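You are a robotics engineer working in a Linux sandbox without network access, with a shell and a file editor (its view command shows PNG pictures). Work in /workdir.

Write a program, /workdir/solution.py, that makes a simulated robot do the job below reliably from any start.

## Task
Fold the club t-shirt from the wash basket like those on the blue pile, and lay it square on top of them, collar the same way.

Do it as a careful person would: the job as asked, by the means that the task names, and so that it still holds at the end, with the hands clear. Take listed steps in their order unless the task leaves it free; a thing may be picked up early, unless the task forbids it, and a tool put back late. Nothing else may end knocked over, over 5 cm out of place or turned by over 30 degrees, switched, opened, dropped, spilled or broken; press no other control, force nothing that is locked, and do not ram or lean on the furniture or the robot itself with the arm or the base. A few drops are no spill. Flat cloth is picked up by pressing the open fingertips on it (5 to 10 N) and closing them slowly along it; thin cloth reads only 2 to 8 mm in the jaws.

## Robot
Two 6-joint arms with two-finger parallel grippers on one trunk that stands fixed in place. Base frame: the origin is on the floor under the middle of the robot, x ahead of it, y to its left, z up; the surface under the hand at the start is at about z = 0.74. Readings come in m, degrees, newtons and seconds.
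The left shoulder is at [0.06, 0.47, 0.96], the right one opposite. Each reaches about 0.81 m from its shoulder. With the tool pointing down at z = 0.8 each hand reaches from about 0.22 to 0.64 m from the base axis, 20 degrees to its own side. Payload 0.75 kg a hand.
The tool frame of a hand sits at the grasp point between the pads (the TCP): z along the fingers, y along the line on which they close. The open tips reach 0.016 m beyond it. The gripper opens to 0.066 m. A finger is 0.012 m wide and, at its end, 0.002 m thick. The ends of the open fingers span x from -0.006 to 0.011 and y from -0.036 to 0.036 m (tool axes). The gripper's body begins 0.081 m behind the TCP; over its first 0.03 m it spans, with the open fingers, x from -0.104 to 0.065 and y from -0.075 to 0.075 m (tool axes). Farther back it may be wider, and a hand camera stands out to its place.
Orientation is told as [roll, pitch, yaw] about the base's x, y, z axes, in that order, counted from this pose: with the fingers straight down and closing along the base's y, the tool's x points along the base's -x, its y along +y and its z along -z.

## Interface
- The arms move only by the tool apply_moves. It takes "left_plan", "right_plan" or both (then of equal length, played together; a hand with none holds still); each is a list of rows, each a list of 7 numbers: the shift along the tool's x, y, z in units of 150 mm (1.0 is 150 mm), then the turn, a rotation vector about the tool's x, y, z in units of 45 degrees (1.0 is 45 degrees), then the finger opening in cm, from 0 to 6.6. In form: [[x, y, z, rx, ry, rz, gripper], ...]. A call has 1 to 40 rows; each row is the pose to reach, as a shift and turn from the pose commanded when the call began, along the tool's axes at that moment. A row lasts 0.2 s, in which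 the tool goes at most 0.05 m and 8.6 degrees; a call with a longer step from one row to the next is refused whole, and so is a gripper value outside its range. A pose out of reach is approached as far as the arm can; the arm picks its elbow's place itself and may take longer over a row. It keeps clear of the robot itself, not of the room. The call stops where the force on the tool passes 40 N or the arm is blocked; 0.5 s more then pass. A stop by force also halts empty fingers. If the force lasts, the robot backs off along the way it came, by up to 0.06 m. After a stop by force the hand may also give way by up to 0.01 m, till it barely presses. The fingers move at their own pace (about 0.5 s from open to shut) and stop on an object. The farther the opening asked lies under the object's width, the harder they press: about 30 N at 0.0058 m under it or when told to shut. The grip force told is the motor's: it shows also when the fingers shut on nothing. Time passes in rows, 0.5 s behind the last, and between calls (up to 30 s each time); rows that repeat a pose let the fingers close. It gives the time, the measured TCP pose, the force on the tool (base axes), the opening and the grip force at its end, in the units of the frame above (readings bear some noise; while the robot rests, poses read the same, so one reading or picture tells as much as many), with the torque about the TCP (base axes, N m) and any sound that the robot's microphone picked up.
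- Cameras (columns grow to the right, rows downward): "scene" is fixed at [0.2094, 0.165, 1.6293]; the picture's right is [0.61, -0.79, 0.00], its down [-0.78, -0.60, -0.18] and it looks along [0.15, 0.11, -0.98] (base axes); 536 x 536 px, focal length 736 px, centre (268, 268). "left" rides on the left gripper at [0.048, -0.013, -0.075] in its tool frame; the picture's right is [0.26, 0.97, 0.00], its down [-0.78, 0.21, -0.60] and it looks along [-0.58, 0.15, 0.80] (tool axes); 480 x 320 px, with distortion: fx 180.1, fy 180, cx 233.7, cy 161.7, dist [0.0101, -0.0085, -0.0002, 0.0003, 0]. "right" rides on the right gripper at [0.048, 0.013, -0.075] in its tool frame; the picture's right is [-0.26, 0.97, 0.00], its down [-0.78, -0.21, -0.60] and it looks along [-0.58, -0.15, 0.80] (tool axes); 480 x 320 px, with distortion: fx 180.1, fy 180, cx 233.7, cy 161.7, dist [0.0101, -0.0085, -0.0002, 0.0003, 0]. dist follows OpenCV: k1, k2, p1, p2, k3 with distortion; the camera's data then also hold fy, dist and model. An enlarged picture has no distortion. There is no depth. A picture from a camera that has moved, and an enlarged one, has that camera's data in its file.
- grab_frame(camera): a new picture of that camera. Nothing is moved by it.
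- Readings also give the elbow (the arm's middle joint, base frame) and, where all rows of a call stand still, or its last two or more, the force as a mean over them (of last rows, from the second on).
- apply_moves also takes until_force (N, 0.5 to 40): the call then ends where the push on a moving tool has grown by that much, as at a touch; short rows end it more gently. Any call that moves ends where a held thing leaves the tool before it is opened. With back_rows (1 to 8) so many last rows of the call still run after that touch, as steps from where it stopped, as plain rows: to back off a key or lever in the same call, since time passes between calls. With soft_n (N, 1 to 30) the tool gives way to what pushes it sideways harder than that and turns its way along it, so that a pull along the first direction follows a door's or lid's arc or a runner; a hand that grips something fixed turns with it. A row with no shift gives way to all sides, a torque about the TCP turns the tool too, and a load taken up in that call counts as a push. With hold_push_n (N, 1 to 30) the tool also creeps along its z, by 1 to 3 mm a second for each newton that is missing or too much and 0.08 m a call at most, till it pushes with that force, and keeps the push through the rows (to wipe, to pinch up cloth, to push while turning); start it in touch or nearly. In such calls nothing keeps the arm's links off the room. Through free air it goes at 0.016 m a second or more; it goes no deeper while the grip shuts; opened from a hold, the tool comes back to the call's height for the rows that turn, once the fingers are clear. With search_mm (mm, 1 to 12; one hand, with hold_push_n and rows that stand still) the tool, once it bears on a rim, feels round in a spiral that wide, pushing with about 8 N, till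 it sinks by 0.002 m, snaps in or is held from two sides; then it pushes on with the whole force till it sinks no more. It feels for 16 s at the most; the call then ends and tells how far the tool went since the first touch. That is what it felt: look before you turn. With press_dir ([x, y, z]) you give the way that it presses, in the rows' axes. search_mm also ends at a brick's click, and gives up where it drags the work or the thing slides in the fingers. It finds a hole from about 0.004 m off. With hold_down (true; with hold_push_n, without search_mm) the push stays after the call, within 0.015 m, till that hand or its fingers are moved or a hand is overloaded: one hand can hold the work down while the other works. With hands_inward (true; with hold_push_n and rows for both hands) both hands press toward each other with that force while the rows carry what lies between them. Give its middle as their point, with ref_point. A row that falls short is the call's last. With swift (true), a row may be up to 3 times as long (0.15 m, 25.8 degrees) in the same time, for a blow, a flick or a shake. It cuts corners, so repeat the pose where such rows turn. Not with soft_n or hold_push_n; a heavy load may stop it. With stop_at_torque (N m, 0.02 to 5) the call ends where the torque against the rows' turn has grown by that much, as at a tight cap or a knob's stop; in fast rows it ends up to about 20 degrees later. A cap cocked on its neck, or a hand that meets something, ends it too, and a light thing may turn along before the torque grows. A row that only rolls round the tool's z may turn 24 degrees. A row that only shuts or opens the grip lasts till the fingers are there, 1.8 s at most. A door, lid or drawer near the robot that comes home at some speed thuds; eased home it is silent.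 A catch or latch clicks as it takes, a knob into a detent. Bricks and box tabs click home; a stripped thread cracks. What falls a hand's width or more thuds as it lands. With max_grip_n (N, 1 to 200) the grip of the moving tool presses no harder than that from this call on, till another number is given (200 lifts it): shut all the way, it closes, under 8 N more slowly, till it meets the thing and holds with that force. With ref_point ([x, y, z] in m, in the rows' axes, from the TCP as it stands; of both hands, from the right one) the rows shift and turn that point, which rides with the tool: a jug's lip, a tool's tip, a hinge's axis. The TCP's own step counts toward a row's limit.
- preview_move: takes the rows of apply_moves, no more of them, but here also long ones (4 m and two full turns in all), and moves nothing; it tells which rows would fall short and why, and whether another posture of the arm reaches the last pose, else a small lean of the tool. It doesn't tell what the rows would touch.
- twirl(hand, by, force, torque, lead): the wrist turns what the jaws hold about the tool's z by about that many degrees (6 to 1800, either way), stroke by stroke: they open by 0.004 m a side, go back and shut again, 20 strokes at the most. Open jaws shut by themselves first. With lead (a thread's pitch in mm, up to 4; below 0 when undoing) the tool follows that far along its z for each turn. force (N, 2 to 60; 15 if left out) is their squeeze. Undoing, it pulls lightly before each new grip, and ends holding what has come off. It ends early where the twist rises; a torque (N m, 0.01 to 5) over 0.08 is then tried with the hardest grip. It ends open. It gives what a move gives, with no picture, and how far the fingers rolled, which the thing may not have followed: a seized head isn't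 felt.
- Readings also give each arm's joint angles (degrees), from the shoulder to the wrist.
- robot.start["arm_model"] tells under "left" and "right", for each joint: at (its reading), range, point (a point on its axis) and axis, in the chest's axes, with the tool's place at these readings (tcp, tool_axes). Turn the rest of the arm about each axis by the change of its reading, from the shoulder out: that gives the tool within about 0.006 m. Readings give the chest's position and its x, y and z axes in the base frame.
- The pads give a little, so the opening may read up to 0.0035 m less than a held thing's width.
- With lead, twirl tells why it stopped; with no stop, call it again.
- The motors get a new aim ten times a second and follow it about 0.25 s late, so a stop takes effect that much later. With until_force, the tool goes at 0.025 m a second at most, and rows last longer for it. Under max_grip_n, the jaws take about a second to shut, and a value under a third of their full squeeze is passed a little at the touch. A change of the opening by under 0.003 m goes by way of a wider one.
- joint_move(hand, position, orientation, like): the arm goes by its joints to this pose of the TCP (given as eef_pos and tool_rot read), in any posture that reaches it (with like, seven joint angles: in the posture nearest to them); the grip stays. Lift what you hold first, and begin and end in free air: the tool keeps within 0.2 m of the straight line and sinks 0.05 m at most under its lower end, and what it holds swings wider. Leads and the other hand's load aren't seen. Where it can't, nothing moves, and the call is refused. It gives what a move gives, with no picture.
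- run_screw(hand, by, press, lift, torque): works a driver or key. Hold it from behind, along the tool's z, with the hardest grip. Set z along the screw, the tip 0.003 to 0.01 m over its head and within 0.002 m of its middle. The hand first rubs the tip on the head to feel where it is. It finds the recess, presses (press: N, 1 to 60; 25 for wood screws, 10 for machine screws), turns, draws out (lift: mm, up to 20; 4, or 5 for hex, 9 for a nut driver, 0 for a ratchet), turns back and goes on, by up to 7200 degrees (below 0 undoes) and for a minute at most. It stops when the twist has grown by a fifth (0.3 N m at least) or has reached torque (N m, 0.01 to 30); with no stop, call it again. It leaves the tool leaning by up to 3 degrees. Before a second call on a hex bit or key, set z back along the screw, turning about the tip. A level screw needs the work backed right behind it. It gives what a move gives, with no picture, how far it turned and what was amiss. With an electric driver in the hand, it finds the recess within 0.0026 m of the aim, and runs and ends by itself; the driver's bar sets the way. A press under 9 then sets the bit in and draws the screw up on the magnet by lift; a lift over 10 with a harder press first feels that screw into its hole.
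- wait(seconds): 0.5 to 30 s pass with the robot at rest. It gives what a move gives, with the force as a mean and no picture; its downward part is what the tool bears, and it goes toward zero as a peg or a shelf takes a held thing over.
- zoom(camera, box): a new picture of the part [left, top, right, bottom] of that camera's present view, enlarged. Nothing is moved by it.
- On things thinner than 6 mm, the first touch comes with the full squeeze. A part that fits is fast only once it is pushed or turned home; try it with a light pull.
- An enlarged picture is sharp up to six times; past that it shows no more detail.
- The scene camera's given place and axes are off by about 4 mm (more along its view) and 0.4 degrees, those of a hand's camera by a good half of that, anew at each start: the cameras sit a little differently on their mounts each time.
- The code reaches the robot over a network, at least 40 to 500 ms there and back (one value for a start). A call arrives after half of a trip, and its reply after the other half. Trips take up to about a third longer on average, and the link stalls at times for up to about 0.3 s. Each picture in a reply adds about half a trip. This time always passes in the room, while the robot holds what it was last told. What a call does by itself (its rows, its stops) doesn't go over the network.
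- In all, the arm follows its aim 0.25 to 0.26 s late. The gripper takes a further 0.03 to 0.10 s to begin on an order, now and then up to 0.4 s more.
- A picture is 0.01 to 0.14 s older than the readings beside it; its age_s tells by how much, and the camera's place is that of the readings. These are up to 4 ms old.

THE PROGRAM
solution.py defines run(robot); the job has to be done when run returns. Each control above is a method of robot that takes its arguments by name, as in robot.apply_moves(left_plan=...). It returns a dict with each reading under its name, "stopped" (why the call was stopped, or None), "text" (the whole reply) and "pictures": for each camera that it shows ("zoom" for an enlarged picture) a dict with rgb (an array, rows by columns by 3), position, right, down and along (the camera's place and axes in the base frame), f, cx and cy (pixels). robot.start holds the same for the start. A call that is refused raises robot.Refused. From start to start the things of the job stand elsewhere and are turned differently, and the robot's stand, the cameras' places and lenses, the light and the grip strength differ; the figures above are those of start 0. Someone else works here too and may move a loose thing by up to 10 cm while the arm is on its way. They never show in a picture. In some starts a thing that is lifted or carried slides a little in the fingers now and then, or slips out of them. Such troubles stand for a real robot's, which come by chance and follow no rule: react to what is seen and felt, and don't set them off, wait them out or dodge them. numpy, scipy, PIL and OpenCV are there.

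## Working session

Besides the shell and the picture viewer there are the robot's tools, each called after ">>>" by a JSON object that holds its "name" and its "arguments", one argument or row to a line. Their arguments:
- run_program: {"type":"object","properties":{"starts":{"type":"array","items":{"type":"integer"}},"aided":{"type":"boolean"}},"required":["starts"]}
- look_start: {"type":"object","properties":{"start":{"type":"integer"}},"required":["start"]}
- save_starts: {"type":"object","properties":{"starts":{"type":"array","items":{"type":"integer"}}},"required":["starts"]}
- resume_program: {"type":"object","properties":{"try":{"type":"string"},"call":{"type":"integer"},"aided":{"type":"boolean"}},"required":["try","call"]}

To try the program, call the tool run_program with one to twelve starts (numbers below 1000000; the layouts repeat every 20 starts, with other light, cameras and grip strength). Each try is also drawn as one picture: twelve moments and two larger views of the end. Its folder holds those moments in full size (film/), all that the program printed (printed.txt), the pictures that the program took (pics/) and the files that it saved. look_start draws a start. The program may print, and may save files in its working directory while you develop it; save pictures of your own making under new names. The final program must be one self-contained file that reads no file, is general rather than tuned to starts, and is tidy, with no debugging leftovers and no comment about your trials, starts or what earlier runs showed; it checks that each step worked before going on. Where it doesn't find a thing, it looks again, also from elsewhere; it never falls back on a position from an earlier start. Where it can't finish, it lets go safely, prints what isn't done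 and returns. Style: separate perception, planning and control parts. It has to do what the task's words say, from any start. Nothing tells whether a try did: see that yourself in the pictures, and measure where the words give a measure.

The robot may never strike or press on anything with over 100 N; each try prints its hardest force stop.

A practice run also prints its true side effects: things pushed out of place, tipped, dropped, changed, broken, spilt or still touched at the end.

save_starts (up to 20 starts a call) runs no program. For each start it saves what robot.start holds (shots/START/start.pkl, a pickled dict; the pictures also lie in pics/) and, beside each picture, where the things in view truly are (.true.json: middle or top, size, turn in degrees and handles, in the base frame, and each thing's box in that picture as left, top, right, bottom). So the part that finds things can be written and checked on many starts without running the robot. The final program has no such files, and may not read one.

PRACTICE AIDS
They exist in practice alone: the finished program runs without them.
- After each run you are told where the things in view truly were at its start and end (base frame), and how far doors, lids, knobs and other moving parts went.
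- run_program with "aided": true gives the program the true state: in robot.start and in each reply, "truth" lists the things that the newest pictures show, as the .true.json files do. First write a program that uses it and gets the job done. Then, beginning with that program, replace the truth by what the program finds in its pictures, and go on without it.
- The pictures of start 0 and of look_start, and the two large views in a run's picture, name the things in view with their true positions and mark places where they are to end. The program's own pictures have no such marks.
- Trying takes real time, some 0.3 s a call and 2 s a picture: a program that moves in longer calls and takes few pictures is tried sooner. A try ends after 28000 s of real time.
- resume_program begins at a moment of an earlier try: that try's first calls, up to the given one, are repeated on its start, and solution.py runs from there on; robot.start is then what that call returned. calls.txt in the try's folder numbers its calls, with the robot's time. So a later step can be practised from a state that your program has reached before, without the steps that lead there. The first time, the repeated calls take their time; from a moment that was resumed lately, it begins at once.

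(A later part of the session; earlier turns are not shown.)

```bash
cd /workdir && cat src/c_planning.py
```

```text
# =============================================================================
# Planning
# =============================================================================

OPEN, SHUT = 6.6, 0.0


class OutOfReach(Setback):
    pass


class Pose(NamedTuple):
    """Place, axes and finger opening (cm) of a hand; as a goal, None keeps a value."""
    p: np.ndarray = None
    axes: np.ndarray = None
    opening: float = None


class Grip(NamedTuple):
    """Where and how to pinch: the fingers close square to `yaw`, give or take `slack`.

    They press with `force` on cloth that lies `height` over the table, and should gather `bulk`.
    """
    xy: np.ndarray
    yaw: float
    opening: float = 3.6
    slack: int = 40
    tilt: float = 0.0
    force: float = 6.0
    height: float = 0.0
    bulk: float = 0.001


class Move(NamedTuple):
    """A way to open the shirt further or to fold it: its kind, and the grips from left to right."""
    name: str
    grips: tuple
    way: int = -1


class Kinematics:
    """What one arm can reach."""

    UPPER_ARM, FOREARM, HAND, ELBOW_OFFSET = 0.3059, 0.300, 0.1997, 11.25
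    RANGE = np.array([[-175, 175], [-104, 70], [20, 178], [-120, 120], [8, 126], [-175, 175]])
    BODY = np.array([[x, y, z] for z in (-0.08, -0.12)
                     for x, y in ((0, 0.075), (0, -0.075), (-0.104, 0), (0.08, 0.03), (0.08, -0.03))])

    def __init__(self, hand):
        self.shoulder = np.array([0.06, 0.47 if hand == 'left' else -0.47, 0.96])
        self.wall = np.inf

    def azimuth(self, p):
        return bearing(p[:2] - self.shoulder[:2])

    def radius(self, p):
        return length(p[:2] - self.shoulder[:2])

    def sag(self, p):
        """How far the hand stays under its aim while the arm rises or draws in."""
        return 0.062 * self.radius(p) - 0.008

    def pose(self, q, opening=None):
        waist = turn(UP, q[0])
        upper = waist @ turn([0, 1, 0], q[1] + self.ELBOW_OFFSET)
        fore = waist @ turn([0, 1, 0], q[1] + q[2])
        axes = fore @ turn(UP, q[3]) @ turn([0, 1, 0], q[4]) @ turn(UP, q[5])
        links = self.UPPER_ARM * upper + self.FOREARM * fore + self.HAND * axes
        return Pose(self.shoulder + links @ UP, axes, opening)

    def joints(self, p, axes):
        wrist = p - self.HAND * axes[:, 2] - self.shoulder
        span, a, b = length(wrist), self.UPPER_ARM, self.FOREARM
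        if not 0.1 < span < a + b - 0.002:
            return None
        pitch = bearing([wrist[2], length(wrist[:2])])
        upper = pitch - np.degrees(np.arccos((a * a + span ** 2 - b * b) / (2 * a * span)))
        fore = pitch + np.degrees(np.arccos((b * b + span ** 2 - a * a) / (2 * b * span)))
        m = (turn(UP, bearing(wrist)) @ turn([0, 1, 0], fore)).T @ axes
        upper -= self.ELBOW_OFFSET
        return np.array([bearing(wrist), upper, fore - upper, bearing(m[:2, 2]),
                         bearing([m[2, 2], length(m[:2, 2])]), bearing([-m[2, 0], m[2, 1]])])

    def allows(self, p, axes, spare=3):
        q = self.joints(p, axes)
        return q is not None and np.all(q > self.RANGE[:, 0] + spare * np.array([1, 1, 2, 3, 2, 1])) \
            and np.all(q < self.RANGE[:, 1] - spare * np.array([1, 1, 1, 3, 1, 1]))

    def clear(self, p, axes):
        """Whether the gripper's body keeps off the robot's stand and the wall."""
        x, _, z = (p + self.BODY @ axes.T).T
        return not np.any((x < 0.19) & (z < TABLE_Z + 0.12)) and max(x.max(), p[0]) < self.wall

    def lean(self, p, axes):
        """These axes, leant no more than it takes to reach the point."""
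        if self.allows(p, axes):
            return axes
        azimuth = self.azimuth(p)
        tilts = [t for t in range(-40, 150, 3) if self.allows(p, pointing(azimuth, t))]
        if tilts:
            pivot = np.cross(axes[:, 2], pointing(azimuth, np.median(tilts))[:, 2])
            for degrees in range(130):
                if self.allows(p, turn(pivot, degrees) @ axes):
                    return turn(pivot, degrees) @ axes
        raise OutOfReach(f'{p.round(2)} is out of reach')

    def _first_usable(self, p, angles):
        for axes in (pointing(*option) for option in angles):
            if self.allows(p, axes, 6) and self.allows(p + 0.05 * UP, axes, 5) and self.clear(p, axes):
                return axes
        raise OutOfReach(f'{p.round(2)} is out of reach')

    def level(self, p, yaw, slack=0, tilt=0.0):
        """Axes whose closing line is level, as near to the yaw and tilt as the reach allows."""
        options = [(yaw + d, t) for d in range(-slack, slack + 1, 5) for t in range(-42, 43, 2)]
        return self._first_usable(p, sorted(options, key=lambda o: 2 * (o[0] - yaw) ** 2 + (o[1] - tilt) ** 2))

    def upright(self, p, yaw):
        """Axes of that yaw whose fingers lean as little as the reach allows."""
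        options = [(yaw, tilt, roll) for tilt in range(-42, 43, 2) for roll in range(-16, 17, 4)]
        return self._first_usable(p, sorted(options, key=lambda o: o[1] ** 2 + 2 * o[2] ** 2))

    def outward(self, xy, yaw):
        """Of the two yaws with the same closing line, the one that faces away from the shoulder."""
        return self.azimuth(xy) + wrap(yaw - self.azimuth(xy), 180)

    def grip_axes(self, grip):
        return self.level(at(grip.xy, 0.016), grip.yaw, grip.slack, grip.tilt)

    def line(self, start, goal, count):
        """So many poses along the straight line to the goal."""
        p, axes, opening = (old if new is None else new for old, new in zip(start, goal))
        swing = Rotation.from_matrix(start.axes.T @ self.lean(p, axes)).as_rotvec()
        poses = []
        for share in np.arange(1, count + 1) / count:
            point = start.p + share * (p - start.p)
            turned = start.axes @ cv2.Rodrigues(share * swing)[0]
            poses.append(Pose(point, self.lean(point, turned), opening))
        return poses

    def sweep(self, start, goal, step, degrees):
        """Poses along an even motion of the joints to the goal."""
        first, last = self.joints(start.p, self.lean(*start[:2])), self.joints(*goal[:2])
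        opening = start.opening if goal.opening is None else goal.opening
        for count in range(1, 80):
            poses = [self.pose(q, opening) for q in np.linspace(first, last, count + 1)[1:]]
            if coarseness([start] + poses, step, degrees) <= 1:
                return poses
        raise OutOfReach('no smooth way leads there')

    def flight(self, start, goal, draw_in_first, reach_out_last):
        """Poses for a swift way to the goal that is drawn in wherever it would get low or near a wall."""
        def drawn_in(pose):
            q = self.joints(pose.p, self.lean(*pose[:2]))
            return self.pose((q[0], -5, 85, 0, 95, q[5]), goal.opening)

        goal = goal._replace(axes=self.lean(goal.p, goal.axes))
        poses = [start]
        for stop in [drawn_in(start)] * int(draw_in_first) + [drawn_in(goal)] * int(reach_out_last) + [goal]:
            leg = self.sweep(poses[-1], stop, 0.10, 18)
            floor = min(poses[-1].p[2], stop.p[2], TABLE_Z + 0.16) - 0.015
            if any(pose.p[2] < floor or not self.clear(*pose[:2]) for pose in leg[:-1]):
                via = drawn_in(leg[len(leg) // 2])
                leg = self.sweep(poses[-1], via, 0.10, 18) + self.sweep(via, stop, 0.10, 18)
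            poses += leg
        return poses[1:]


def coarseness(poses, step, degrees):
    return max(max(length(b.p - a.p) / step, angle_between(a.axes, b.axes) / degrees)
               for a, b in zip(poses, poses[1:]))


def tip_drop(axes, opening):
    """How far the lowest point of the fingertips lies under the grasp point."""
    tips = [[x, y * opening / 200, 0.016] for x in (-0.006, 0.006) for y in (-1, 1)]
    return -np.min(tips @ axes[2])


REST = {'left': Pose(at((0.25, 0.60), 0.33), pointing(30), 3.6),
        'right': Pose(at((0.30, -0.45), 0.36), pointing(0), OPEN)}
BETWEEN_HANDS = (0.4, -0.03)

# Joints that hold the right camera over the table between the hands, by the x that it sees best.
OVERVIEWS = {0.3: (81, -19, 32, 0, 106, 148), 0.47: (76, -19, 32, 0, 106, 142), 0.63: (71, -19, 32, 0, 104, 136)}


def lookouts(kinematics, xy):
    """Joints that hold the right camera high, seeing the table between open fingers; the best for a point first."""
    across = [(np.clip(kinematics.azimuth(np.array([0.5, y])) + 13, -35, 55), -14, 32, 0, 97, 163)
              for y in (xy[1], -0.75, -0.45, -0.1)]
    overviews = [OVERVIEWS[x] for x in sorted(OVERVIEWS, key=lambda x: abs(x - xy[0]))]
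    return overviews + across[:0:-1] if xy[1] > -0.33 else across[:3] + overviews


def both(left_xy, toward, span, left_height, right_height=None, roll=0.0):
    """Poses of two hands that hold cloth between them, `toward` leading from left to right."""
    right_height = left_height if right_height is None else right_height
    right_xy = left_xy + np.sqrt(span ** 2 - (right_height - left_height) ** 2) * heading(toward)
    return (Pose(at(left_xy, left_height), pointing(toward, 15, roll)),
            Pose(at(right_xy, right_height), pointing(toward + 180, 15, -roll)))


def shifted(path, shifts):
    """A path for both hands, with each hand's poses shifted."""
    return [[pose._replace(p=pose.p + shift) for pose, shift in zip(pair, shifts)] for pair in path]


def flaws(folded, pile):
    """What is amiss with a folded shirt, each as a share of what can be let pass."""
    if folded.emblem is None:
        return {'emblem not on top': np.inf}
    stage = (STRIP, PACKET, STACK).index(folded.thickness)
    along, aside = folded.emblem.xy - EMBLEM
    long = (SHIRT_LENGTH, pile.long + 0.024, pile.long)[stage]
    errors_and_limits = {'wrong length': (folded.long - long, (0.035, 0.024, 0.028)),
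                         'wrong width': (folded.wide - pile.wide - 0.002, (0.017, 0.017, 0.026)),
                         'collar off the middle': (aside, (0.014, 0.016, 0.02)),
                         'collar off the end': (along, (0.02, 0.02, 0.028)),
                         'askew': (folded.emblem.yaw, (9, 9, 11)),
                         'wrinkled': (folded.wrinkled, (2e-4, 2e-4, 5e-4)),
                         'sticking out': (folded.bulge, (0.013, 0.02, 0.015)),
                         'not square': (folded.dent, (0.02, 0.02, 0.02))}
    return {name: abs(error) / limits[stage] for name, (error, limits) in errors_and_limits.items()}


class Planner:
    """Chooses grips and paths from what has been seen; it moves nothing."""

    DRAG_BEARING, LAY_BEARING, STRIP_BEARING = 100, -77, -103
    SHORTEST_STRIP, LONGEST_PUSH, HANDOVER_Y = 0.31, 0.29, -0.17
    THICK_END = np.array([-0.058, 0.0])

    def __init__(self, left, right, table):
        self.left, self.right, self.table = left, right, table
        left.wall = right.wall = table.near + 0.59
        self.work_y = min(table.left - 0.03, 0.12)
        self.parking = Place(np.array([table.near + 0.465, -0.65]), 0.0)
        self.meeting = Place(np.array([0.358, -0.05]), 0.0)

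    def pinchable(self, kinematics, grip):
        """The grip, drawn in a little if it is too near the table's edge; None if it can't be made."""
        xy = np.array([max(grip.xy[0], self.table.near + 0.018), min(grip.xy[1], self.table.left - 0.018)])
        try:
            kinematics.grip_axes(grip._replace(xy=xy))
        except OutOfReach:
            return None
        return grip._replace(xy=xy) if length(xy - grip.xy) < 0.035 else None

    def basket_route(self, basket, goal):
        """The hand that takes the basket's near wall next, and the places it slides that wall through.

        Beside the pile it is first set square; if it stands crosswise, it is turned back where there is room.
        """
        def wall(place, quarters=0):
            return Place(place.xy, place.yaw - 90 * quarters).shifted(0.002 - BASKET_SIZE[quarters % 2] / 2)

        quarters = int(np.sign(basket.yaw)) if abs(basket.yaw) > 50 else 0
        start = [basket]
        if basket.xy[1] < self.parking.xy[1] + 0.15:
            start.append(Place(np.array([max(basket.xy[0], self.parking.xy[0]), basket.xy[1]]), 90 * quarters))
        if quarters:
            room = np.array([self.parking.xy[0] - 0.06, -0.3])
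            places = *start, Place(room + [0.05, -0.04], start[-1].yaw), Place(room, 20 * quarters)
            return 'right', [wall(place, quarters) for place in places]
        handover = Place(np.array([0.46, 0.0]), 0.0)
        is_left, goes_left = (wall(place).xy[1] > 0.055 for place in (basket, goal))
        if is_left or goes_left and length(basket.xy - handover.xy) < 0.08:
            return 'left', [wall(basket), wall(goal if goes_left else handover)]
        end = handover if goes_left else goal
        lane = [Place(np.array([self.parking.xy[0] - nearer, y]), 0.0) for nearer, y in ((0.09, -0.1), (0.0, -0.265))
                if (basket.xy[1] - y) * (end.xy[1] - y) < -nearer / 3]
        lane.sort(key=lambda place: abs(place.xy[1] - basket.xy[1]))
        return 'right', [wall(place) for place in (*start, *lane, end)]

    def grip_pair(self, left_xy, right_xy, opening=3.6, slack=70):
        """Grips for both hands, which lean apart where they are close; None if they can't be made."""
        if left_xy is None or right_xy is None:
            return None
        toward, span = bearing(right_xy - left_xy), length(right_xy - left_xy)
        tilt = max(300 * (0.27 - span), 0)
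        grips = (self.pinchable(self.left, Grip(left_xy, toward, 4.1, slack, tilt, force=7.0, bulk=0.0026)),
                 self.pinchable(self.right, Grip(right_xy, toward + 180, opening, slack, tilt)))
        return grips if -170 < toward < -10 and span > 0.19 and all(grips) else None

    def spreading_moves(self, lie, drawn_out, smoothings):
        """The moves that can be made on the shirt as it lies, the most promising first.

        The more often it was laid out anew to smooth it, the less smooth it has to be for the fold.
        """
        cloth = lie.cloth
        flatness = lie.score + 5 * cloth.area
        sides = [] if lie.score + 8 * cloth.area < 0.98 or cloth.area < 0.06 else \
            sorted((1, -1), key=lambda side: -(lie.sleeve(side) + lie.flank(side) - lie.folded(side)))
        moves = [Move('fold', self.fold_grips(lie))] if flatness > 1.655 - 0.04 * smoothings else []
        moves += [Move('side', self.grip_pair(lie.hem_corner(side), lie.free_shoulder(side)),
                       side if lie.face_up else -side) for side in sides]
        moves += [Move('ends', self.grip_pair(lie.hem_corner(side), lie.cuff_across(side))) for side in sides]
        if drawn_out:
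            first = cloth.tip(heading(self.DRAG_BEARING))
            last = cloth.edge.points[length(cloth.edge.points - first).argmax()]
            if length(last - first) > 0.39:
                moves.append(Move('ends', self.grip_pair(cloth.behind(first), cloth.behind(last))))
        trailing = 35 if drawn_out is False else self.DRAG_BEARING + 180
        points = [lie.hem_corner(side) for side in sides]
        points += [cloth.behind(tip) for tip in cloth.corners(heading(trailing))]
        for xy in (xy for xy in points if xy is not None):
            grip = Grip(xy, self.right.outward(xy, bearing(cloth.inward(xy))), 3.6, slack=60)
            moves.append(Move('drag', (self.pinchable(self.right, grip),)))
        return [move for move in moves if move.grips and all(move.grips)]

    def drag_path(self, hanging, pile):
        """From where that much cloth hangs free, down a slope that draws it out on the table."""
        end = np.array([self.table.near + 0.12, min(self.table.left - 0.06, 0.11)])
        starts = np.array([(0.64, -0.39),
                           (self.table.near + 0.2, max(pile.place.xy[1] + 0.21, -0.6))])
        start = starts[length(starts - end).argmax()]
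        end = start + min(length(end - start), hanging / 0.62) * unit(end - start)
        top, bottom = at(start, hanging + 0.08), at(end, 0.03)
        return [Pose(top, self.right.lean(top, pointing(self.right.azimuth(top)))), Pose(top - 0.06 * UP),
                Pose(bottom, self.right.lean(bottom, pointing(bearing(end - start))))]

    def lay_path(self, move, span):
        """Lift the cloth until it hangs free, then lay it out away from the robot or toward it."""
        y, sideways = self.work_y - 0.03, 0.0
        if move.name == 'side':
            span, hanging, last = np.clip(0.371, span + 0.012, span + 0.03), np.array([0.31, 0.38]), -93
        else:
            span, hanging, last = span + 0.012, np.array([0.31, 0.31]), -75
            y, sideways = min(y, 0.06), 0.05
        if move.way > 0:
            (start, first), (end, last) = (0.22, -90), (0.56, -73)
        else:
            farthest = min(self.table.near + 0.54, 0.73)
            start, first = 0.61, bearing([farthest - 0.61, -span])
            end = max(self.table.near + 0.035, 0.26)
        return [both(np.array([0.41, y]), -80, span, 0.25),
                both(np.array([start + 0.06 * move.way, y + sideways]), first, span, *hanging + 0.07),
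                both(np.array([start, y + sideways]), first, span, *hanging + 0.025),
                both(np.array([end, y]), last, span, 0.03)]

    def fold_grips(self, lie):
        """The ends of the near fold line, if the shirt lies front up and flat enough to fold."""
        flat = lie.face_up and lie.spill < 0.05 and lie.folded(-1) < 0.3 and lie.sleeve(-1) > 0.4 \
            and min(lie.collar(), lie.shoulder(-1), lie.flank(-1), lie.hem(-1)) > 0.5
        if not flat:
            return None
        return self.grip_pair(lie.bottom(-1).to_table([HEM_X + 0.018, -0.085]),
                              lie.top.to_table([-0.035, -0.087]), 4.0, slack=15)

    def thirds_path(self, span):
        """Lay the far third down going out, then the middle over it and the near third coming back."""
        end = Place(np.array([0.35, 0.04]), self.STRIP_BEARING)
        stops = [((0.018, -0.025), 0.38, 0.395, 0), ((0.018, -0.015), 0.297, 0.340, 0),
                 ((0.008, 0.265), 0.189, 0.203, 0), ((0.005, 0.185), 0.151, 0.166, 5),
                 ((0.003, 0.10), 0.092, 0.105, 10), ((0.0, 0.0), 0.032, 0.035, 10)]
        return [both(np.array([0.38, 0.02]), self.LAY_BEARING, span, 0.2)] + \
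            [both(end.to_table(xy), end.yaw, span, *rest) for xy, *rest in stops]

    def half_fold(self, strip, pile):
        """Grips and path that raise the middle of the strip and draw it over the hem half, which doubles under it.

        The lift is low, since the sides come open where they hang.
        """
        line, half = strip.neck.shifted(-0.017 - pile.long), strip.wide / 2 - 0.019
        stops = [(0, 0.07, 1), (-0.015, 0.115, 1), (-0.065, 0.11, 0.8),
                 (-0.115, 0.085, 0.5), (-0.15, 0.055, 0.3), (-0.165, 0.04, 0.3)]

        def pose(kinematics, y, tilt, x, height, rising):
            xy = line.to_table([x, y])
            return Pose(at(xy, height + rising * kinematics.sag(xy)), pointing(line.yaw + 90, tilt))

        grips = [Grip(line.to_table([0, y]), line.yaw + 90, 5.0, 60, tilt, bulk=0.003)
                 for y, tilt in ((-half, 25), (half, -20))]
        return grips, [(pose(self.left, -half, 35, *stop), pose(self.right, half, -20, *stop)) for stop in stops]

    def staging_route(self, packet, pile, place, slack):
        """The places through which the folded shirt is slid in line with the pile's collar; none if it is there.

        Over a long way it is steered like a barrow, so that its limp end need not slide sideways.
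        """
        start, goal = packet.place, place.shifted((pile.long + packet.long) / 2 + 0.036)
        ahead, aside = goal.to_own(start.xy)
        grips = map(self.pinchable, (self.left, self.right), self.stack_grips(packet))
        if max(ahead / 0.03, -ahead / 0.023, abs(aside) / 0.028, abs(start.yaw - goal.yaw) / 8) < slack and all(grips):
            return []
        if start.yaw > -50:
            return [start, goal]
        wheel, radius = 0.05, 0.06
        hub, end = start.to_table([wheel, radius]), goal.shifted(wheel)
        track = [Place(hub, yaw).shifted(0, -radius) for yaw in np.linspace(start.yaw, 35, 5)]
        course = bearing(end.xy - track[-1].xy)
        track += [Place(end.xy, course).shifted(-0.12), Place(end.xy, course).shifted(-0.02), end]
        return [place.shifted(-wheel) for place in track]

    def meeting_place(self, packet):
        """Where the pile lies in line with the waiting shirt, with room to spare between the two."""
        yaw = np.clip(packet.place.yaw, -5, 5)
        y = packet.place.xy[1] - 0.28 * heading(yaw)[1]
        return Place(np.array([self.meeting.xy[0] - 0.007, np.clip(y, -0.07, 0.0)]), yaw)

    def push_route(self, start, goal):
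        """The hand that pushes the pile next on its way to the goal, and the places it pushes it through.

        The pile only goes sideways, so it is steered by its yaw. It keeps well off the parked basket's corner.
        """
        aside = start.xy[1] - goal.xy[1]
        hand, travel = 'right', -aside / np.ceil(abs(aside) / self.LONGEST_PUSH)
        if aside > 0 and start.xy[1] > self.HANDOVER_Y + 0.04:
            hand, travel = 'left', max(goal.xy[1], self.HANDOVER_Y) - start.xy[1]
        lane = min(goal.xy[0], self.table.near + 0.16)
        target = np.interp(aside + travel, (0.0, 0.25), (goal.xy[0], lane))
        course = np.clip(np.degrees(1.3 * (start.xy[0] - target) / travel), -14, 14)
        count = int(abs(travel) / 0.055) + 2
        route = [start]
        for yaw in [course] * (count - 1) + [goal.yaw]:
            last = route[-1]
            yaw = last.yaw + np.clip(yaw - last.yaw, -9, 9)
            route.append(Place(Place(last.xy, (last.yaw + yaw) / 2).to_table([0, travel / count]), yaw))
        return hand, route

    @staticmethod
    def push_path(kinematics, route, wide, veer):
        """Poses of an open hand on the table at the side of the pile, from well before it to just clear of it.

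        On the way home the tips lead, so that the tapering fingers square the pile and spare the top shirt.
        """
        way = np.sign(route[-1].xy[1] - route[0].xy[1])
        contact, poses = -wide / 2 - 0.005 if way > 0 else wide / 2 + 0.014, []
        for place in [route[0].shifted(0, -0.042 * way), *route, route[-1].shifted(0, -0.025 * way)]:
            p, yaw = at(place.to_table([0, contact]), 0.025), place.yaw + 90 * way - veer
            axes = kinematics.upright(p, yaw) if way > 0 else kinematics.level(p, yaw, tilt=14)
            poses.append(Pose(at(p, tip_drop(axes, OPEN)), axes, OPEN))
        return poses

    def shove_path(self, places):
        """Poses of the open right hand that take the folded shirt through the places, by its thick end."""
        places, options = [place.shifted(*self.THICK_END) for place in places], []
        for askew in (*range(-40, 41, 10), *range(140, 221, 10)):
            try:
                axes = [self.right.level(at(p.xy, 0.02), p.yaw + askew) for p in places]
            except OutOfReach:
                continue
            rolls = [self.right.joints(at(p.xy, 0.02), a)[5] for p, a in zip(places, axes)]
            if np.abs(np.diff(rolls)).max() < 150:
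                options.append((sum(1 + a[2, 2] for a in axes) + 0.003 * abs(wrap(askew, 180)), axes))
        if not options:
            raise OutOfReach('the folded shirt is out of reach')
        axes = min(options, key=lambda option: option[0])[1]
        return [Pose(at(p.xy, tip_drop(a, OPEN)), a, OPEN) for p, a in zip(places, axes)]

    @staticmethod
    def stack_grips(packet):
        """The two corners of the fold edge."""
        x, y = 0.024 - packet.long / 2, packet.wide / 2 - 0.022
        return [Grip(packet.place.to_table([x, side * y]), packet.place.yaw - 70 * side, 4.0, 30, 32,
                     force=7.0, bulk=0.002) for side in (1, -1)]

    def stack_path(self, packet, pile, axes):
        """Draw the folded shirt by those corners over the pile's collar and down on its other end."""
        grips = self.stack_grips(packet)
        start = pile.place.to_own((grips[0].xy + grips[1].xy) / 2)
        half = length(grips[0].xy - grips[1].xy) / 2 + 0.003
        end = 0.017 - pile.long / 2
        stops = [(start[0] - 0.012, 0.5 * start[1], 0.10, 1), (0.09, 0, 0.125, 1), (0.02, 0, 0.125, 1),
                 (end + 0.045, 0, 0.11, 0.6), (end, 0, 0.085, 0.3), (end, 0, 0.072, 0.25)]
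        swing = turn(UP, pile.place.yaw - packet.place.yaw)

        def pose(kinematics, side, held, x, y, height, rising):
            xy = pile.place.to_table([x, y + side * half])
            return Pose(at(xy, height + rising * kinematics.sag(xy)), swing @ held)

        return [(pose(self.left, 1, axes[0], *stop), pose(self.right, -1, axes[1], *stop)) for stop in stops]

    @staticmethod
    def stripping_poses(hand):
        """A way for that hand to trail cloth over the table, and the spot at which the other hand pins it."""
        side = 1 if hand == 'left' else -1
        trail = [Pose(at((0.36, side * y - 0.08), height), pointing(-70 * side, 25), OPEN)
                 for y, height in ((0.15, 0.45), (0.0, 0.3), (-0.03, 0.14), (0.09, 0.03))]
        return trail, Pose(at((0.36, -0.02 * side - 0.08), 0.02), pointing(70 * side, 25), OPEN)

    def retrieving_grip(self, loose, pile):
        """Where to pinch the shirt that lies on the pile, or with the part `loose` beside it."""
        cells = [] if loose is None else loose.cells[~pile.holds(loose.cells, 0.055)][::25]
        for xy in sorted(cells, key=lambda xy: length(xy - loose.centre)):
            grip = Grip(xy, self.right.azimuth(xy), 4.5)
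            if self.right.radius(xy) < 0.7 and self.pinchable(self.right, grip):
                return grip
        return Grip(pile.place.xy, self.right.azimuth(pile.place.xy), 4.5, height=PILE + 0.012)

    def retrieving_path(self):
        """Lift the shirt free of the pile and heap it up out of the pile's way."""
        stops = at((0.5, -0.12), 0.5), at((0.65, -0.16), 0.5), at((0.65, -0.16), 0.3), at((0.62, -0.18), 0.05)
        return [Pose(p, self.right.lean(p, pointing(self.right.azimuth(p)))) for p in stops]
```

View /workdir/runs/070_start416/film.png

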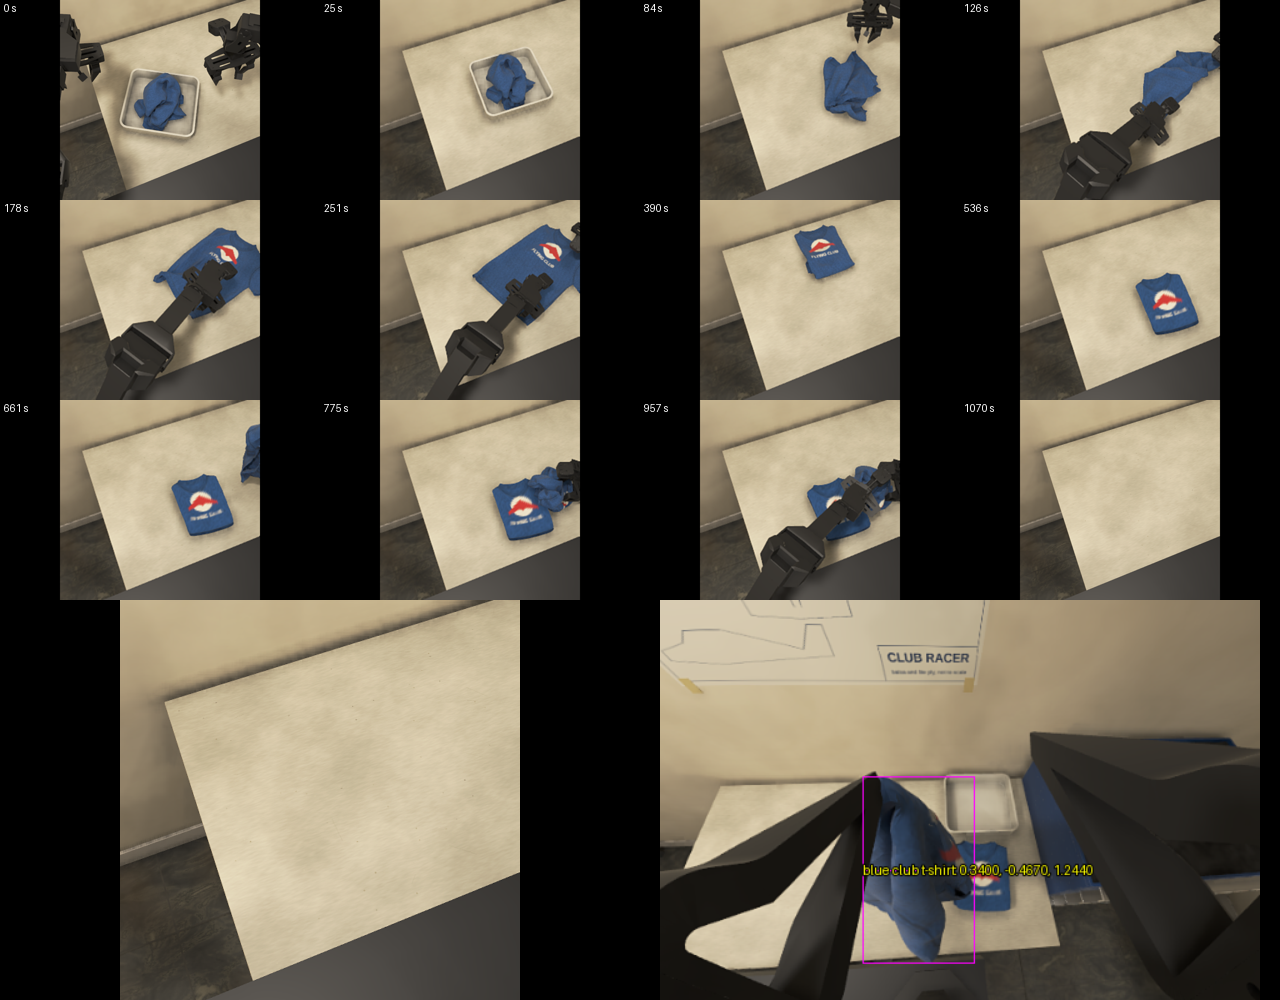

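```bash
cd /workdir && grep -n "STEP\|SETBACK" runs/070_start416/log.txt | tail -32; awk '/stack/{f=1} f' runs/070_start416/log.txt | head -110 | cut -c1-200
```

```text
29:STEP park_basket at 42.4
33:STEP spread at 46.9
42:STEP spread at 74.3
58:STEP spread at 104.4
80:STEP spread at 135.4
106:STEP spread at 167.4
130:STEP spread at 200.8
156:STEP spread at 235.0
180:STEP halve at 270.8
210:STEP stage at 302.8
230:STEP stage at 333.1
239:STEP fetch_pile at 341.2
307:STEP stack at 434.0
334:STEP inspect at 470.1
356:SETBACK the shirt clung to a finger 
361:STEP inspect at 523.8
386:SETBACK the shirt clung to a finger 
391:STEP inspect at 578.9
414:SETBACK the shirt clung to a finger 
419:STEP inspect at 633.0
442:SETBACK the shirt clung to a finger 
447:STEP inspect at 688.1
469:SETBACK the shirt clung to a finger 
474:STEP inspect at 742.5
495:SETBACK stopped in row 1 (left hand): the force on the tool passed its limit at 40 N (the readings are from after the stop); the commanded pose is now the measured one 
504:STEP inspect at 793.3
529:SETBACK the shirt clung to a finger 
534:STEP inspect at 853.0
558:SETBACK the shirt clung to a finger 
563:STEP inspect at 911.5
585:SETBACK the shirt clung to a finger 
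590:STEP tidy_up at 968.9
STEP stack at 434.0
  438.1 r [ 0.109 -0.275  1.459] e[ 1  2 -1] F[-1  0  0] tilt 61 gap 65.9 q[ 72 -18  31   4 107 141] t1
register [-0.3 -0.6  2.3] own [ 0.6 -0.3 -2.3] {'near': (207, 0.0, 0.001), 'left': (117, 0.0, 0.001), 'far': (89, -0.0, 0.001)} [-0.012 -0.001  0.008]
follow Place(xy=array([ 0.626, -0.047]), yaw=-3.487187237533732) [0.    0.002] 0.2 0.87
follow Place(xy=array([ 0.359, -0.035]), yaw=-3.13843703720201) [ 0.002 -0.006] -0.5 0.91
NOTE rel [268   2] -0.3

PILE seen [ 0.359 -0.035] -3.1 
  445.7 l [0.484 0.072 0.882] e[ -3   4 -11] F[-2  1  1] tilt 32 gap 39.8 q[ 37  35  80  27  43 -53] t3
  445.7 r [ 0.472 -0.15   0.882] e[-2 -3 -4] F[0 0 1] tilt 32 gap 40.0 q[ 31  24  98  31  36 -58] t3
  447.2 l [0.535 0.024 0.812] e[ -4   7 -12] F[-3  3  0] tilt 32 gap 39.8 q[ 38  56  56  25  46 -50] t3
  447.2 r [ 0.527 -0.107  0.812] e[ -4  -7 -11] F[-2 -1  1] tilt 32 gap 40.0 q[ 32  43  81  32  35 -57] t3
shift left [ 0.006 -0.004] 0.035
shift right [-0.004 -0.004] 0.01
  449.8 l [0.545 0.013 0.784] e[-1  5 -5] F[-4  3  5] tilt 32 gap 39.8 q[ 38  62  47  24  48 -48] t13
  449.8 r [ 0.527 -0.104  0.784] e[-5 -7 -9] F[-2 -2  2] tilt 32 gap 40.0 q[ 32  46  80  33  32 -59] t13
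  451.1 l [0.543 0.015 0.769] e[5 0 8] F[-1  1 10] tilt 32 gap 39.8 q[ 38  62  47  25  46 -50] t13
  451.1 r [ 0.528 -0.104  0.765] e[-1 -3 -2] F[-3 -2  6] tilt 32 gap 39.8 q[ 32  48  79  36  31 -62] t13
  452.2 l [0.543 0.015 0.766] e[ 6 -1 10] F[-5  4 13] tilt 32 gap 39.8 q[ 38  63  47  25  45 -50] t13
  458.1 l [0.543 0.015 0.766] e[ 7 -1 11] F[-2  3 12] tilt 32 gap 8.4 q[ 38  63  46  25  46 -49] t82
  458.1 r [ 0.528 -0.104  0.765] e[-1 -2 -2] F[-3 -1  6] tilt 32 gap 8.0 q[ 32  48  79  35  31 -61] t82
  460.1 l [0.458 0.025 0.894] e[ -9  -4 -22] F[ 3 -5  0] tilt 32 gap 7.6 q[ 44  38  75  23  43 -44] t25
  460.1 r [ 0.441 -0.112  0.89 ] e[ -6   1 -17] F[ 2  4 -2] tilt 32 gap 7.6 q[ 38  24  98  28  34 -50] t25
  462.8 l [0.275 0.035 0.817] e[-2 -1 -1] F[ 0 -4  1] tilt 30 gap 7.6 q[ 62  25 112  23  15 -33] t31
  462.8 r [ 0.257 -0.102  0.817] e[-2 -1 -2] F[-1  4  0] tilt 25 gap 7.6 q[ 60  17 124  13  14 -19] t31
  470.1 l [0.264 0.045 0.937] e[ -8   9 -18] F[0 0 0] tilt 30 gap 40.5 q[ 62  10 110  10  33 -19] t54
  470.1 r [ 0.244 -0.111  0.937] e[ -4  -5 -15] F[ 0  0 -2] tilt 25 gap 39.6 q[ 62   0 120   4  37  -8] t54
STEP inspect at 470.1
  473.4 l [0.25 0.6  1.07] e[ 6 -2  0] F[2 0 1] tilt 0 gap 35.6 q[-33 -23 111   0  93  -4] t22
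  473.4 r [ 0.109 -0.275  1.459] e[ 1  5 -6] F[-1  0 -1] tilt 61 gap 65.7 q[ 75 -19  33   2 106 141] t22
register [-0.2 -0.5  2.3] own [ 0.6 -0.3 -2.3] {'near': (121, -0.0, 0.003), 'left': (115, 0.0, 0.001), 'far': (86, -0.0, 0.001)} [-0.013 -0.     0.008]
  477.1 r [ 0.091 -0.272  1.459] e[ 1  3 -5] F[ 0 -1  0] tilt 61 gap 65.7 q[ 81 -19  33   0 106 148] t8
register [0.2 0.3 2.4] own [ 0.8 -1.1 -2. ] {'near': (142, -0.001, 0.003), 'left': (85, 0.0, 0.001)} [-0.002  0.    -0.001]
  480.7 r [ 0.126 -0.277  1.465] e[-1  3 -5] F[-1  0  0] tilt 63 gap 65.7 q[ 76 -19  34  -5 104 137] t8
  484.4 r [ 0.216 -0.263  1.466] e[ 2  3 -6] F[ 1  0 -2] tilt 65 gap 65.7 q[ 54 -14  34  -1  97 163] t7
register [-0.2 -0.1  2.6] own [ 0.  -1.  -2.4] {'near': (46, -0.0, 0.002), 'left': (108, -0.0, 0.001), 'far': (65, 0.0, 0.001)} [ 0.     0.001 -0.001]
  488.6 r [ 0.309 -0.4    1.466] e[ 3 -1 -7] F[ 1 -1 -1] tilt 65 gap 65.7 q[ 15 -15  36   0  96 163] t8
register [-0.   0.   2.6] own [ 0.1 -1.2 -2.3] {'near': (83, 0.0, 0.001), 'left': (106, -0.0, 0.002), 'far': (190, -0.0, 0.001)} [ 0.001 -0.    -0.002]
  492.1 r [ 0.304 -0.556  1.466] e[ 0  3 -6] F[ 0  0 -1] tilt 65 gap 65.7 q[-19 -15  34   0  97 163] t6
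register [-0.   0.   2.7] own [ 0.1 -1.2 -2.4] {'near': (133, -0.0, 0.0), 'far': (87, -0.001, 0.002)} [ 0.001  0.    -0.002]
  499.2 r [ 0.36 -0.23  1.19] e[ 4  1 -3] F[0 1 0] tilt 25 gap 65.7 q[ 31  -4  73  15  91 -36] t17
  503.4 r [ 0.36 -0.17  0.77] e[-1  0 -2] F[0 2 2] tilt 25 gap 65.7 q[ 39  27 121  48  17 -76] t30
  506.3 l [ 0.36 -0.06  0.88] e[ -5   4 -10] F[-2  2  0] tilt 25 gap 65.9 q[ 59  41  67   6  50 -14] t25
  507.7 l [ 0.36 -0.06  0.81] e[-3  2 -4] F[0 0 2] tilt 25 gap 65.9 q[ 59  46  71   8  39 -16] t10
  509.0 l [ 0.363 -0.062  0.786] e[ 0 -2 14] F[-6 10 19] tilt 25 gap 65.9 q[ 59  48  70   8  37 -17] t10
  510.1 l [ 0.36  -0.058  0.776] e[ 4 -9 24] F[-3  6 24] tilt 25 gap 65.9 q[ 59  48  71   9  35 -17] t10
  511.7 l [ 0.36  -0.058  0.776] e[-10 -18  23] F[-3 -2 18] tilt 25 gap 0.0 q[ 60  48  71   9  34 -17] t19
  515.4 r [ 0.331 -0.249  0.951] e[ -6   0 -12] F[-1  0 -2] tilt 25 gap 65.7 q[ 31  -8 126  22  46 -53] t32
  517.7 l [ 0.36  -0.058  0.896] e[ -1   6 -28] F[ 0  0 -1] tilt 25 gap 50.4 q[ 58  41  67   6  51 -14] t14
SETBACK the shirt clung to a finger 
  518.8 r [ 0.331 -0.249  0.961] e[ -6   0 -12] F[ 0  0 -2] tilt 25 gap 65.7 q[ 31  -9 125  21  48 -51] t7
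  520.8 r [ 0.331 -0.249  1.081] e[ -2   2 -17] F[ 0  0 -2] tilt 25 gap 65.7 q[ 31 -14 107  16  70 -43] t10
  521.9 l [ 0.36  -0.058  0.906] e[ -1   6 -29] F[ 1  0 -2] tilt 25 gap 50.4 q[ 59  41  66   6  52 -14] t5
  523.8 l [ 0.36  -0.058  1.026] e[  0   3 -26] F[ 0  1 -1] tilt 25 gap 50.4 q[ 59  38  48   5  73 -12] t6
STEP inspect at 523.8
  527.1 l [0.25 0.6  1.07] e[ 6  2 -5] F[2 1 0] tilt 0 gap 36.4 q[-34 -22 112   0  92  -5] t14
  527.1 r [ 0.109 -0.275  1.459] e[ 4  4 -3] F[-1 -1 -3] tilt 61 gap 65.7 q[ 72 -18  30   3 107 141] t14
register [-0.3 -0.6  2.3] own [ 0.5 -0.3 -2.3] {'near': (121, 0.0, 0.001), 'left': (116, 0.0, 0.001), 'far': (91, -0.0, 0.001)} [-0.012 -0.001  0.007]
  530.5 r [ 0.091 -0.272  1.459] e[ 4  3 -1] F[ 0 -1 -4] tilt 61 gap 65.7 q[ 76 -18  30   4 107 146] t5
register [-0.3 -0.5  2.4] own [ 0.4 -0.4 -2.4] {'near': (122, 0.0, 0.002), 'left': (87, 0.0, 0.001), 'far': (33, -0.001, 0.001)} [-0.013 -0.     0.008]
  533.9 r [ 0.126 -0.277  1.465] e[3 2 0] F[1 0 2] tilt 63 gap 65.7 q[ 68 -17  28   2 107 136] t5
register [-0.2 -0.5  2.5] own [ 1.  -0.4 -2.4] {'near': (41, 0.001, 0.001), 'left': (147, 0.0, 0.001), 'far': (186, -0.0, 0.001)} [-0.004 -0.003  0.004]
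  537.6 r [ 0.216 -0.263  1.466] e[ 2 -2 -1] F[1 1 0] tilt 65 gap 65.7 q[ 51 -13  31   2  98 162] t7
register [-0.2 -0.2  2.7] own [ 0.  -1.  -2.5] {'near': (45, -0.0, 0.002), 'left': (108, -0.0, 0.001), 'far': (62, 0.0, 0.001)} [ 0.     0.001 -0.001]
  541.5 r [ 0.309 -0.4    1.466] e[ 5  3 -5] F[-1  0 -4] tilt 65 gap 65.7 q[ 16 -14  33   0  97 163] t8
register [-0.1  0.1  2.6] own [ 0.  -1.1 -2.3] {'near': (99, 0.0, 0.001), 'left': (105, -0.0, 0.002), 'far': (193, -0.0, 0.002)} [ 0.001  0.001 -0.002]
  544.9 r [ 0.304 -0.556  1.466] e[ 2 -3 -3] F[-1  0 -4] tilt 65 gap 65.7 q[-21 -14  32   2  98 162] t6
register [-0.1 -0.   2.7] own [ 0.1 -1.2 -2.4] {'near': (132, -0.0, 0.001), 'far': (83, -0.0, 0.002)} [ 0.001  0.    -0.002]
  552.1 r [ 0.36 -0.23  1.19] e[ 1 -3  0] F[0 1 1] tilt 25 gap 65.7 q[ 30  -4  73  15  92 -36] t17
  556.2 r [ 0.36 -0.17  0.77] e[-3  3  1] F[0 1 4] tilt 25 gap 65.4 q[ 40  26 121  48  17 -76] t26
  559.2 l [ 0.36 -0.06  0.88] e[ -5  11 -18] F[-2  2  0] tilt 25 gap 65.9 q[ 59  40  70   6  48 -14] t25
  560.5 l [ 0.36 -0.06  0.81] e[ 0  2 -3] F[0 1 6] tilt 25 gap 65.9 q[ 59  46  71   8  39 -15] t12
  561.9 l [ 0.36  -0.062  0.785] e[ 6 -5 17] F[-4 10 18] tilt 25 gap 65.9 q[ 59  48  70   8  36 -16] t13
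  563.2 l [ 0.354 -0.055  0.775] e[ 12 -12  26] F[ 3 -3 19] tilt 25 gap 65.4 q[ 59  47  72   8  33 -16] t13
  564.3 l [ 0.354 -0.055  0.772] e[ 12 -12  28] F[ 2 -1 20] tilt 25 gap 65.4 q[ 59  47  72   9  33 -16] t11
  565.5 l [ 0.354 -0.055  0.77 ] e[ 12 -12  31] F[ 0  2 22] tilt 25 gap 65.5 q[ 59  47  72   9  32 -16] t11
  567.0 l [ 0.354 -0.055  0.77 ] e[  1 -17  29] F[-3  4 20] tilt 25 gap 0.0 q[ 60  47  72   9  33 -16] t15
  570.7 r [ 0.331 -0.249  0.951] e[ -7  -1 -14] F[-1  0 -1] tilt 25 gap 65.7 q[ 31  -8 127  22  46 -53] t25
  572.9 l [ 0.354 -0.055  0.89 ] e[ -4   9 -31] F[ 1 -1 -1] tilt 25 gap 49.7 q[ 59  40  71   6  48 -15] t10
SETBACK the shirt clung to a finger 
  574.0 r [ 0.331 -0.249  0.961] e[ -6  -1 -14] F[ 0  0 -1] tilt 25 gap 65.7 q[ 31  -9 125  21  48 -52] t6
  575.9 r [ 0.331 -0.249  1.081] e[ -1   0 -12] F[ 0  1 -2] tilt 25 gap 65.7 q[ 30 -14 106  16  71 -43] t9
  577.0 l [ 0.354 -0.055  0.9  ] e[ -4   9 -31] F[ 0  0 -1] tilt 25 gap 49.7 q[ 59  40  70   6  50 -14] t3
  578.9 l [ 0.354 -0.055  1.02 ] e[  0   1 -28] F[ 0  1 -2] tilt 25 gap 49.7 q[ 59  37  51   5  71 -12] t5
STEP inspect at 578.9
  582.4 l [0.25 0.6  1.07] e[ 2 -3 -3] F[1 1 2] tilt 0 gap 35.7 q[-34 -24 112   0  92  -4] t13
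  582.4 r [ 0.109 -0.275  1.459] e[ 3  4 -3] F[ 1  1 -2] tilt 61 gap 65.7 q[ 74 -18  31   2 107 141] t13
register [-0.3 -0.5  2.4] own [ 0.6 -0.4 -2.4] {'near': (134, 0.0, 0.001), 'left': (116, 0.0, 0.001), 'far': (87, -0.0, 0.001)} [-0.011 -0.001  0.007]
  585.8 r [ 0.091 -0.272  1.459] e[ 2  0 -1] F[ 0  1 -3] tilt 61 gap 65.7 q[ 77 -17  29   4 108 147] t4
register [0.1 0.1 2.5] own [ 0.8 -1.  -2.2] {'near': (131, 0.0, 0.002), 'left': (85, 0.0, 0.001)} [-0.002  0.    -0.   ]
  589.1 r [ 0.126 -0.277  1.465] e[-1  0 -2] F[0 0 2] tilt 63 gap 65.7 q[ 70 -18  30   2 106 136] t4
register [-0.1 -0.5  2.5] own [ 1.  -0.4 -2.3] {'near': (39, 0.001, 0.001), 'left': (147, 0.0, 0.001), 'far': (187, -0.0, 0.001)} [-0.005 -0.003  0.005]
  592.9 r [ 0.216 -0.263  1.466] e[ 4  0 -6] F[ 0  0 -3] tilt 65 gap 65.7 q[ 52 -14  34   0  97 162] t6
register [-0.2 -0.1  2.6] own [ 0.  -1.1 -2.4] {'left': (108, -0.0, 0.001), 'far': (64, 0.0, 0.001)} [0. 0. 0.]
  596.7 r [ 0.309 -0.4    1.466] e[ 2  3 -2] F[ 0  0 -2] tilt 65 gap 65.7 q[ 18 -13  30  -3  99 163] t7
register [-0.2  0.   2.5] own [ 0.  -1.  -2.3] {'near': (100, 0.0, 0.002), 'left': (109, -0.0, 0.002), 'far': (193, -0.0, 0.002)} [ 0.001  0.001 -0.003]
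  600.2 r [ 0.304 -0.556  1.466] e[ 1  2 -7] F[ 0 -1  2] tilt 65 gap 65.7 q[-19 -16  36   0  96 163] t6
register [-0.1  0.   2.6] own [ 0.1 -1.2 -2.4] {'near': (110, 0.0, 0.001), 'far': (88, -0.001, 0.002)} [ 0.001  0.    -0.002]
  607.4 r [ 0.36 -0.23  1.19] e[ 4 -4 -4] F[0 1 0] tilt 25 gap 65.7 q[ 30  -4  74  16  91 -37] t15
  611.5 r [ 0.36 -0.17  0.77] e[2 5 1] F[0 0 3] tilt 25 gap 65.5 q[ 40  27 119  46  17 -73] t21
  614.5 l [ 0.36 -0.06  0.88] e[ -6   9 -11] F[-2  3  0] tilt 25 gap 65.7 q[ 59  40  69   6  49 -14] t25
  615.8 l [ 0.36 -0.06  0.81] e[-2  1 -3] F[-1  1  5] tilt 25 gap 65.7 q[ 59  46  70   7  40 -16] t11
  617.1 l [ 0.362 -0.061  0.785] e[ 2 -5 17] F[-4  7 19] tilt 25 gap 65.7 q[ 59  47  70   8  36 -16] t13
  618.4 l [ 0.358 -0.055  0.775] e[  6 -12  26] F[ 0  2 23] tilt 25 gap 65.5 q[ 59  47  72   9  34 -17] t12
  621.0 l [ 0.358 -0.055  0.775] e[ 11 -10  25] F[ 0  2 18] tilt 25 gap 3.8 q[ 58  47  72   9  33 -17] t29
  624.7 r [ 0.331 -0.249  0.951] e[ -9   3 -14] F[ 0  4 -4] tilt 25 gap 65.4 q[ 31  -8 126  22  46 -53] t32
  627.0 l [ 0.358 -0.055  0.895] e[ -2   6 -29] F[ 0  0 -1] tilt 25 gap 50.4 q[ 59  40  69   6  49 -14] t13
SETBACK the shirt clung to a finger 
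  628.1 r [ 0.331 -0.249  0.961] e[ -5  -2 -13] F[-1  1 -1] tilt 25 gap 65.7 q[ 30  -9 125  21  48 -52] t5
  630.0 r [ 0.331 -0.249  1.081] e[ -2   0 -16] F[-1  0 -2] tilt 25 gap 65.7 q[ 30 -14 107  17  70 -43] t7
```

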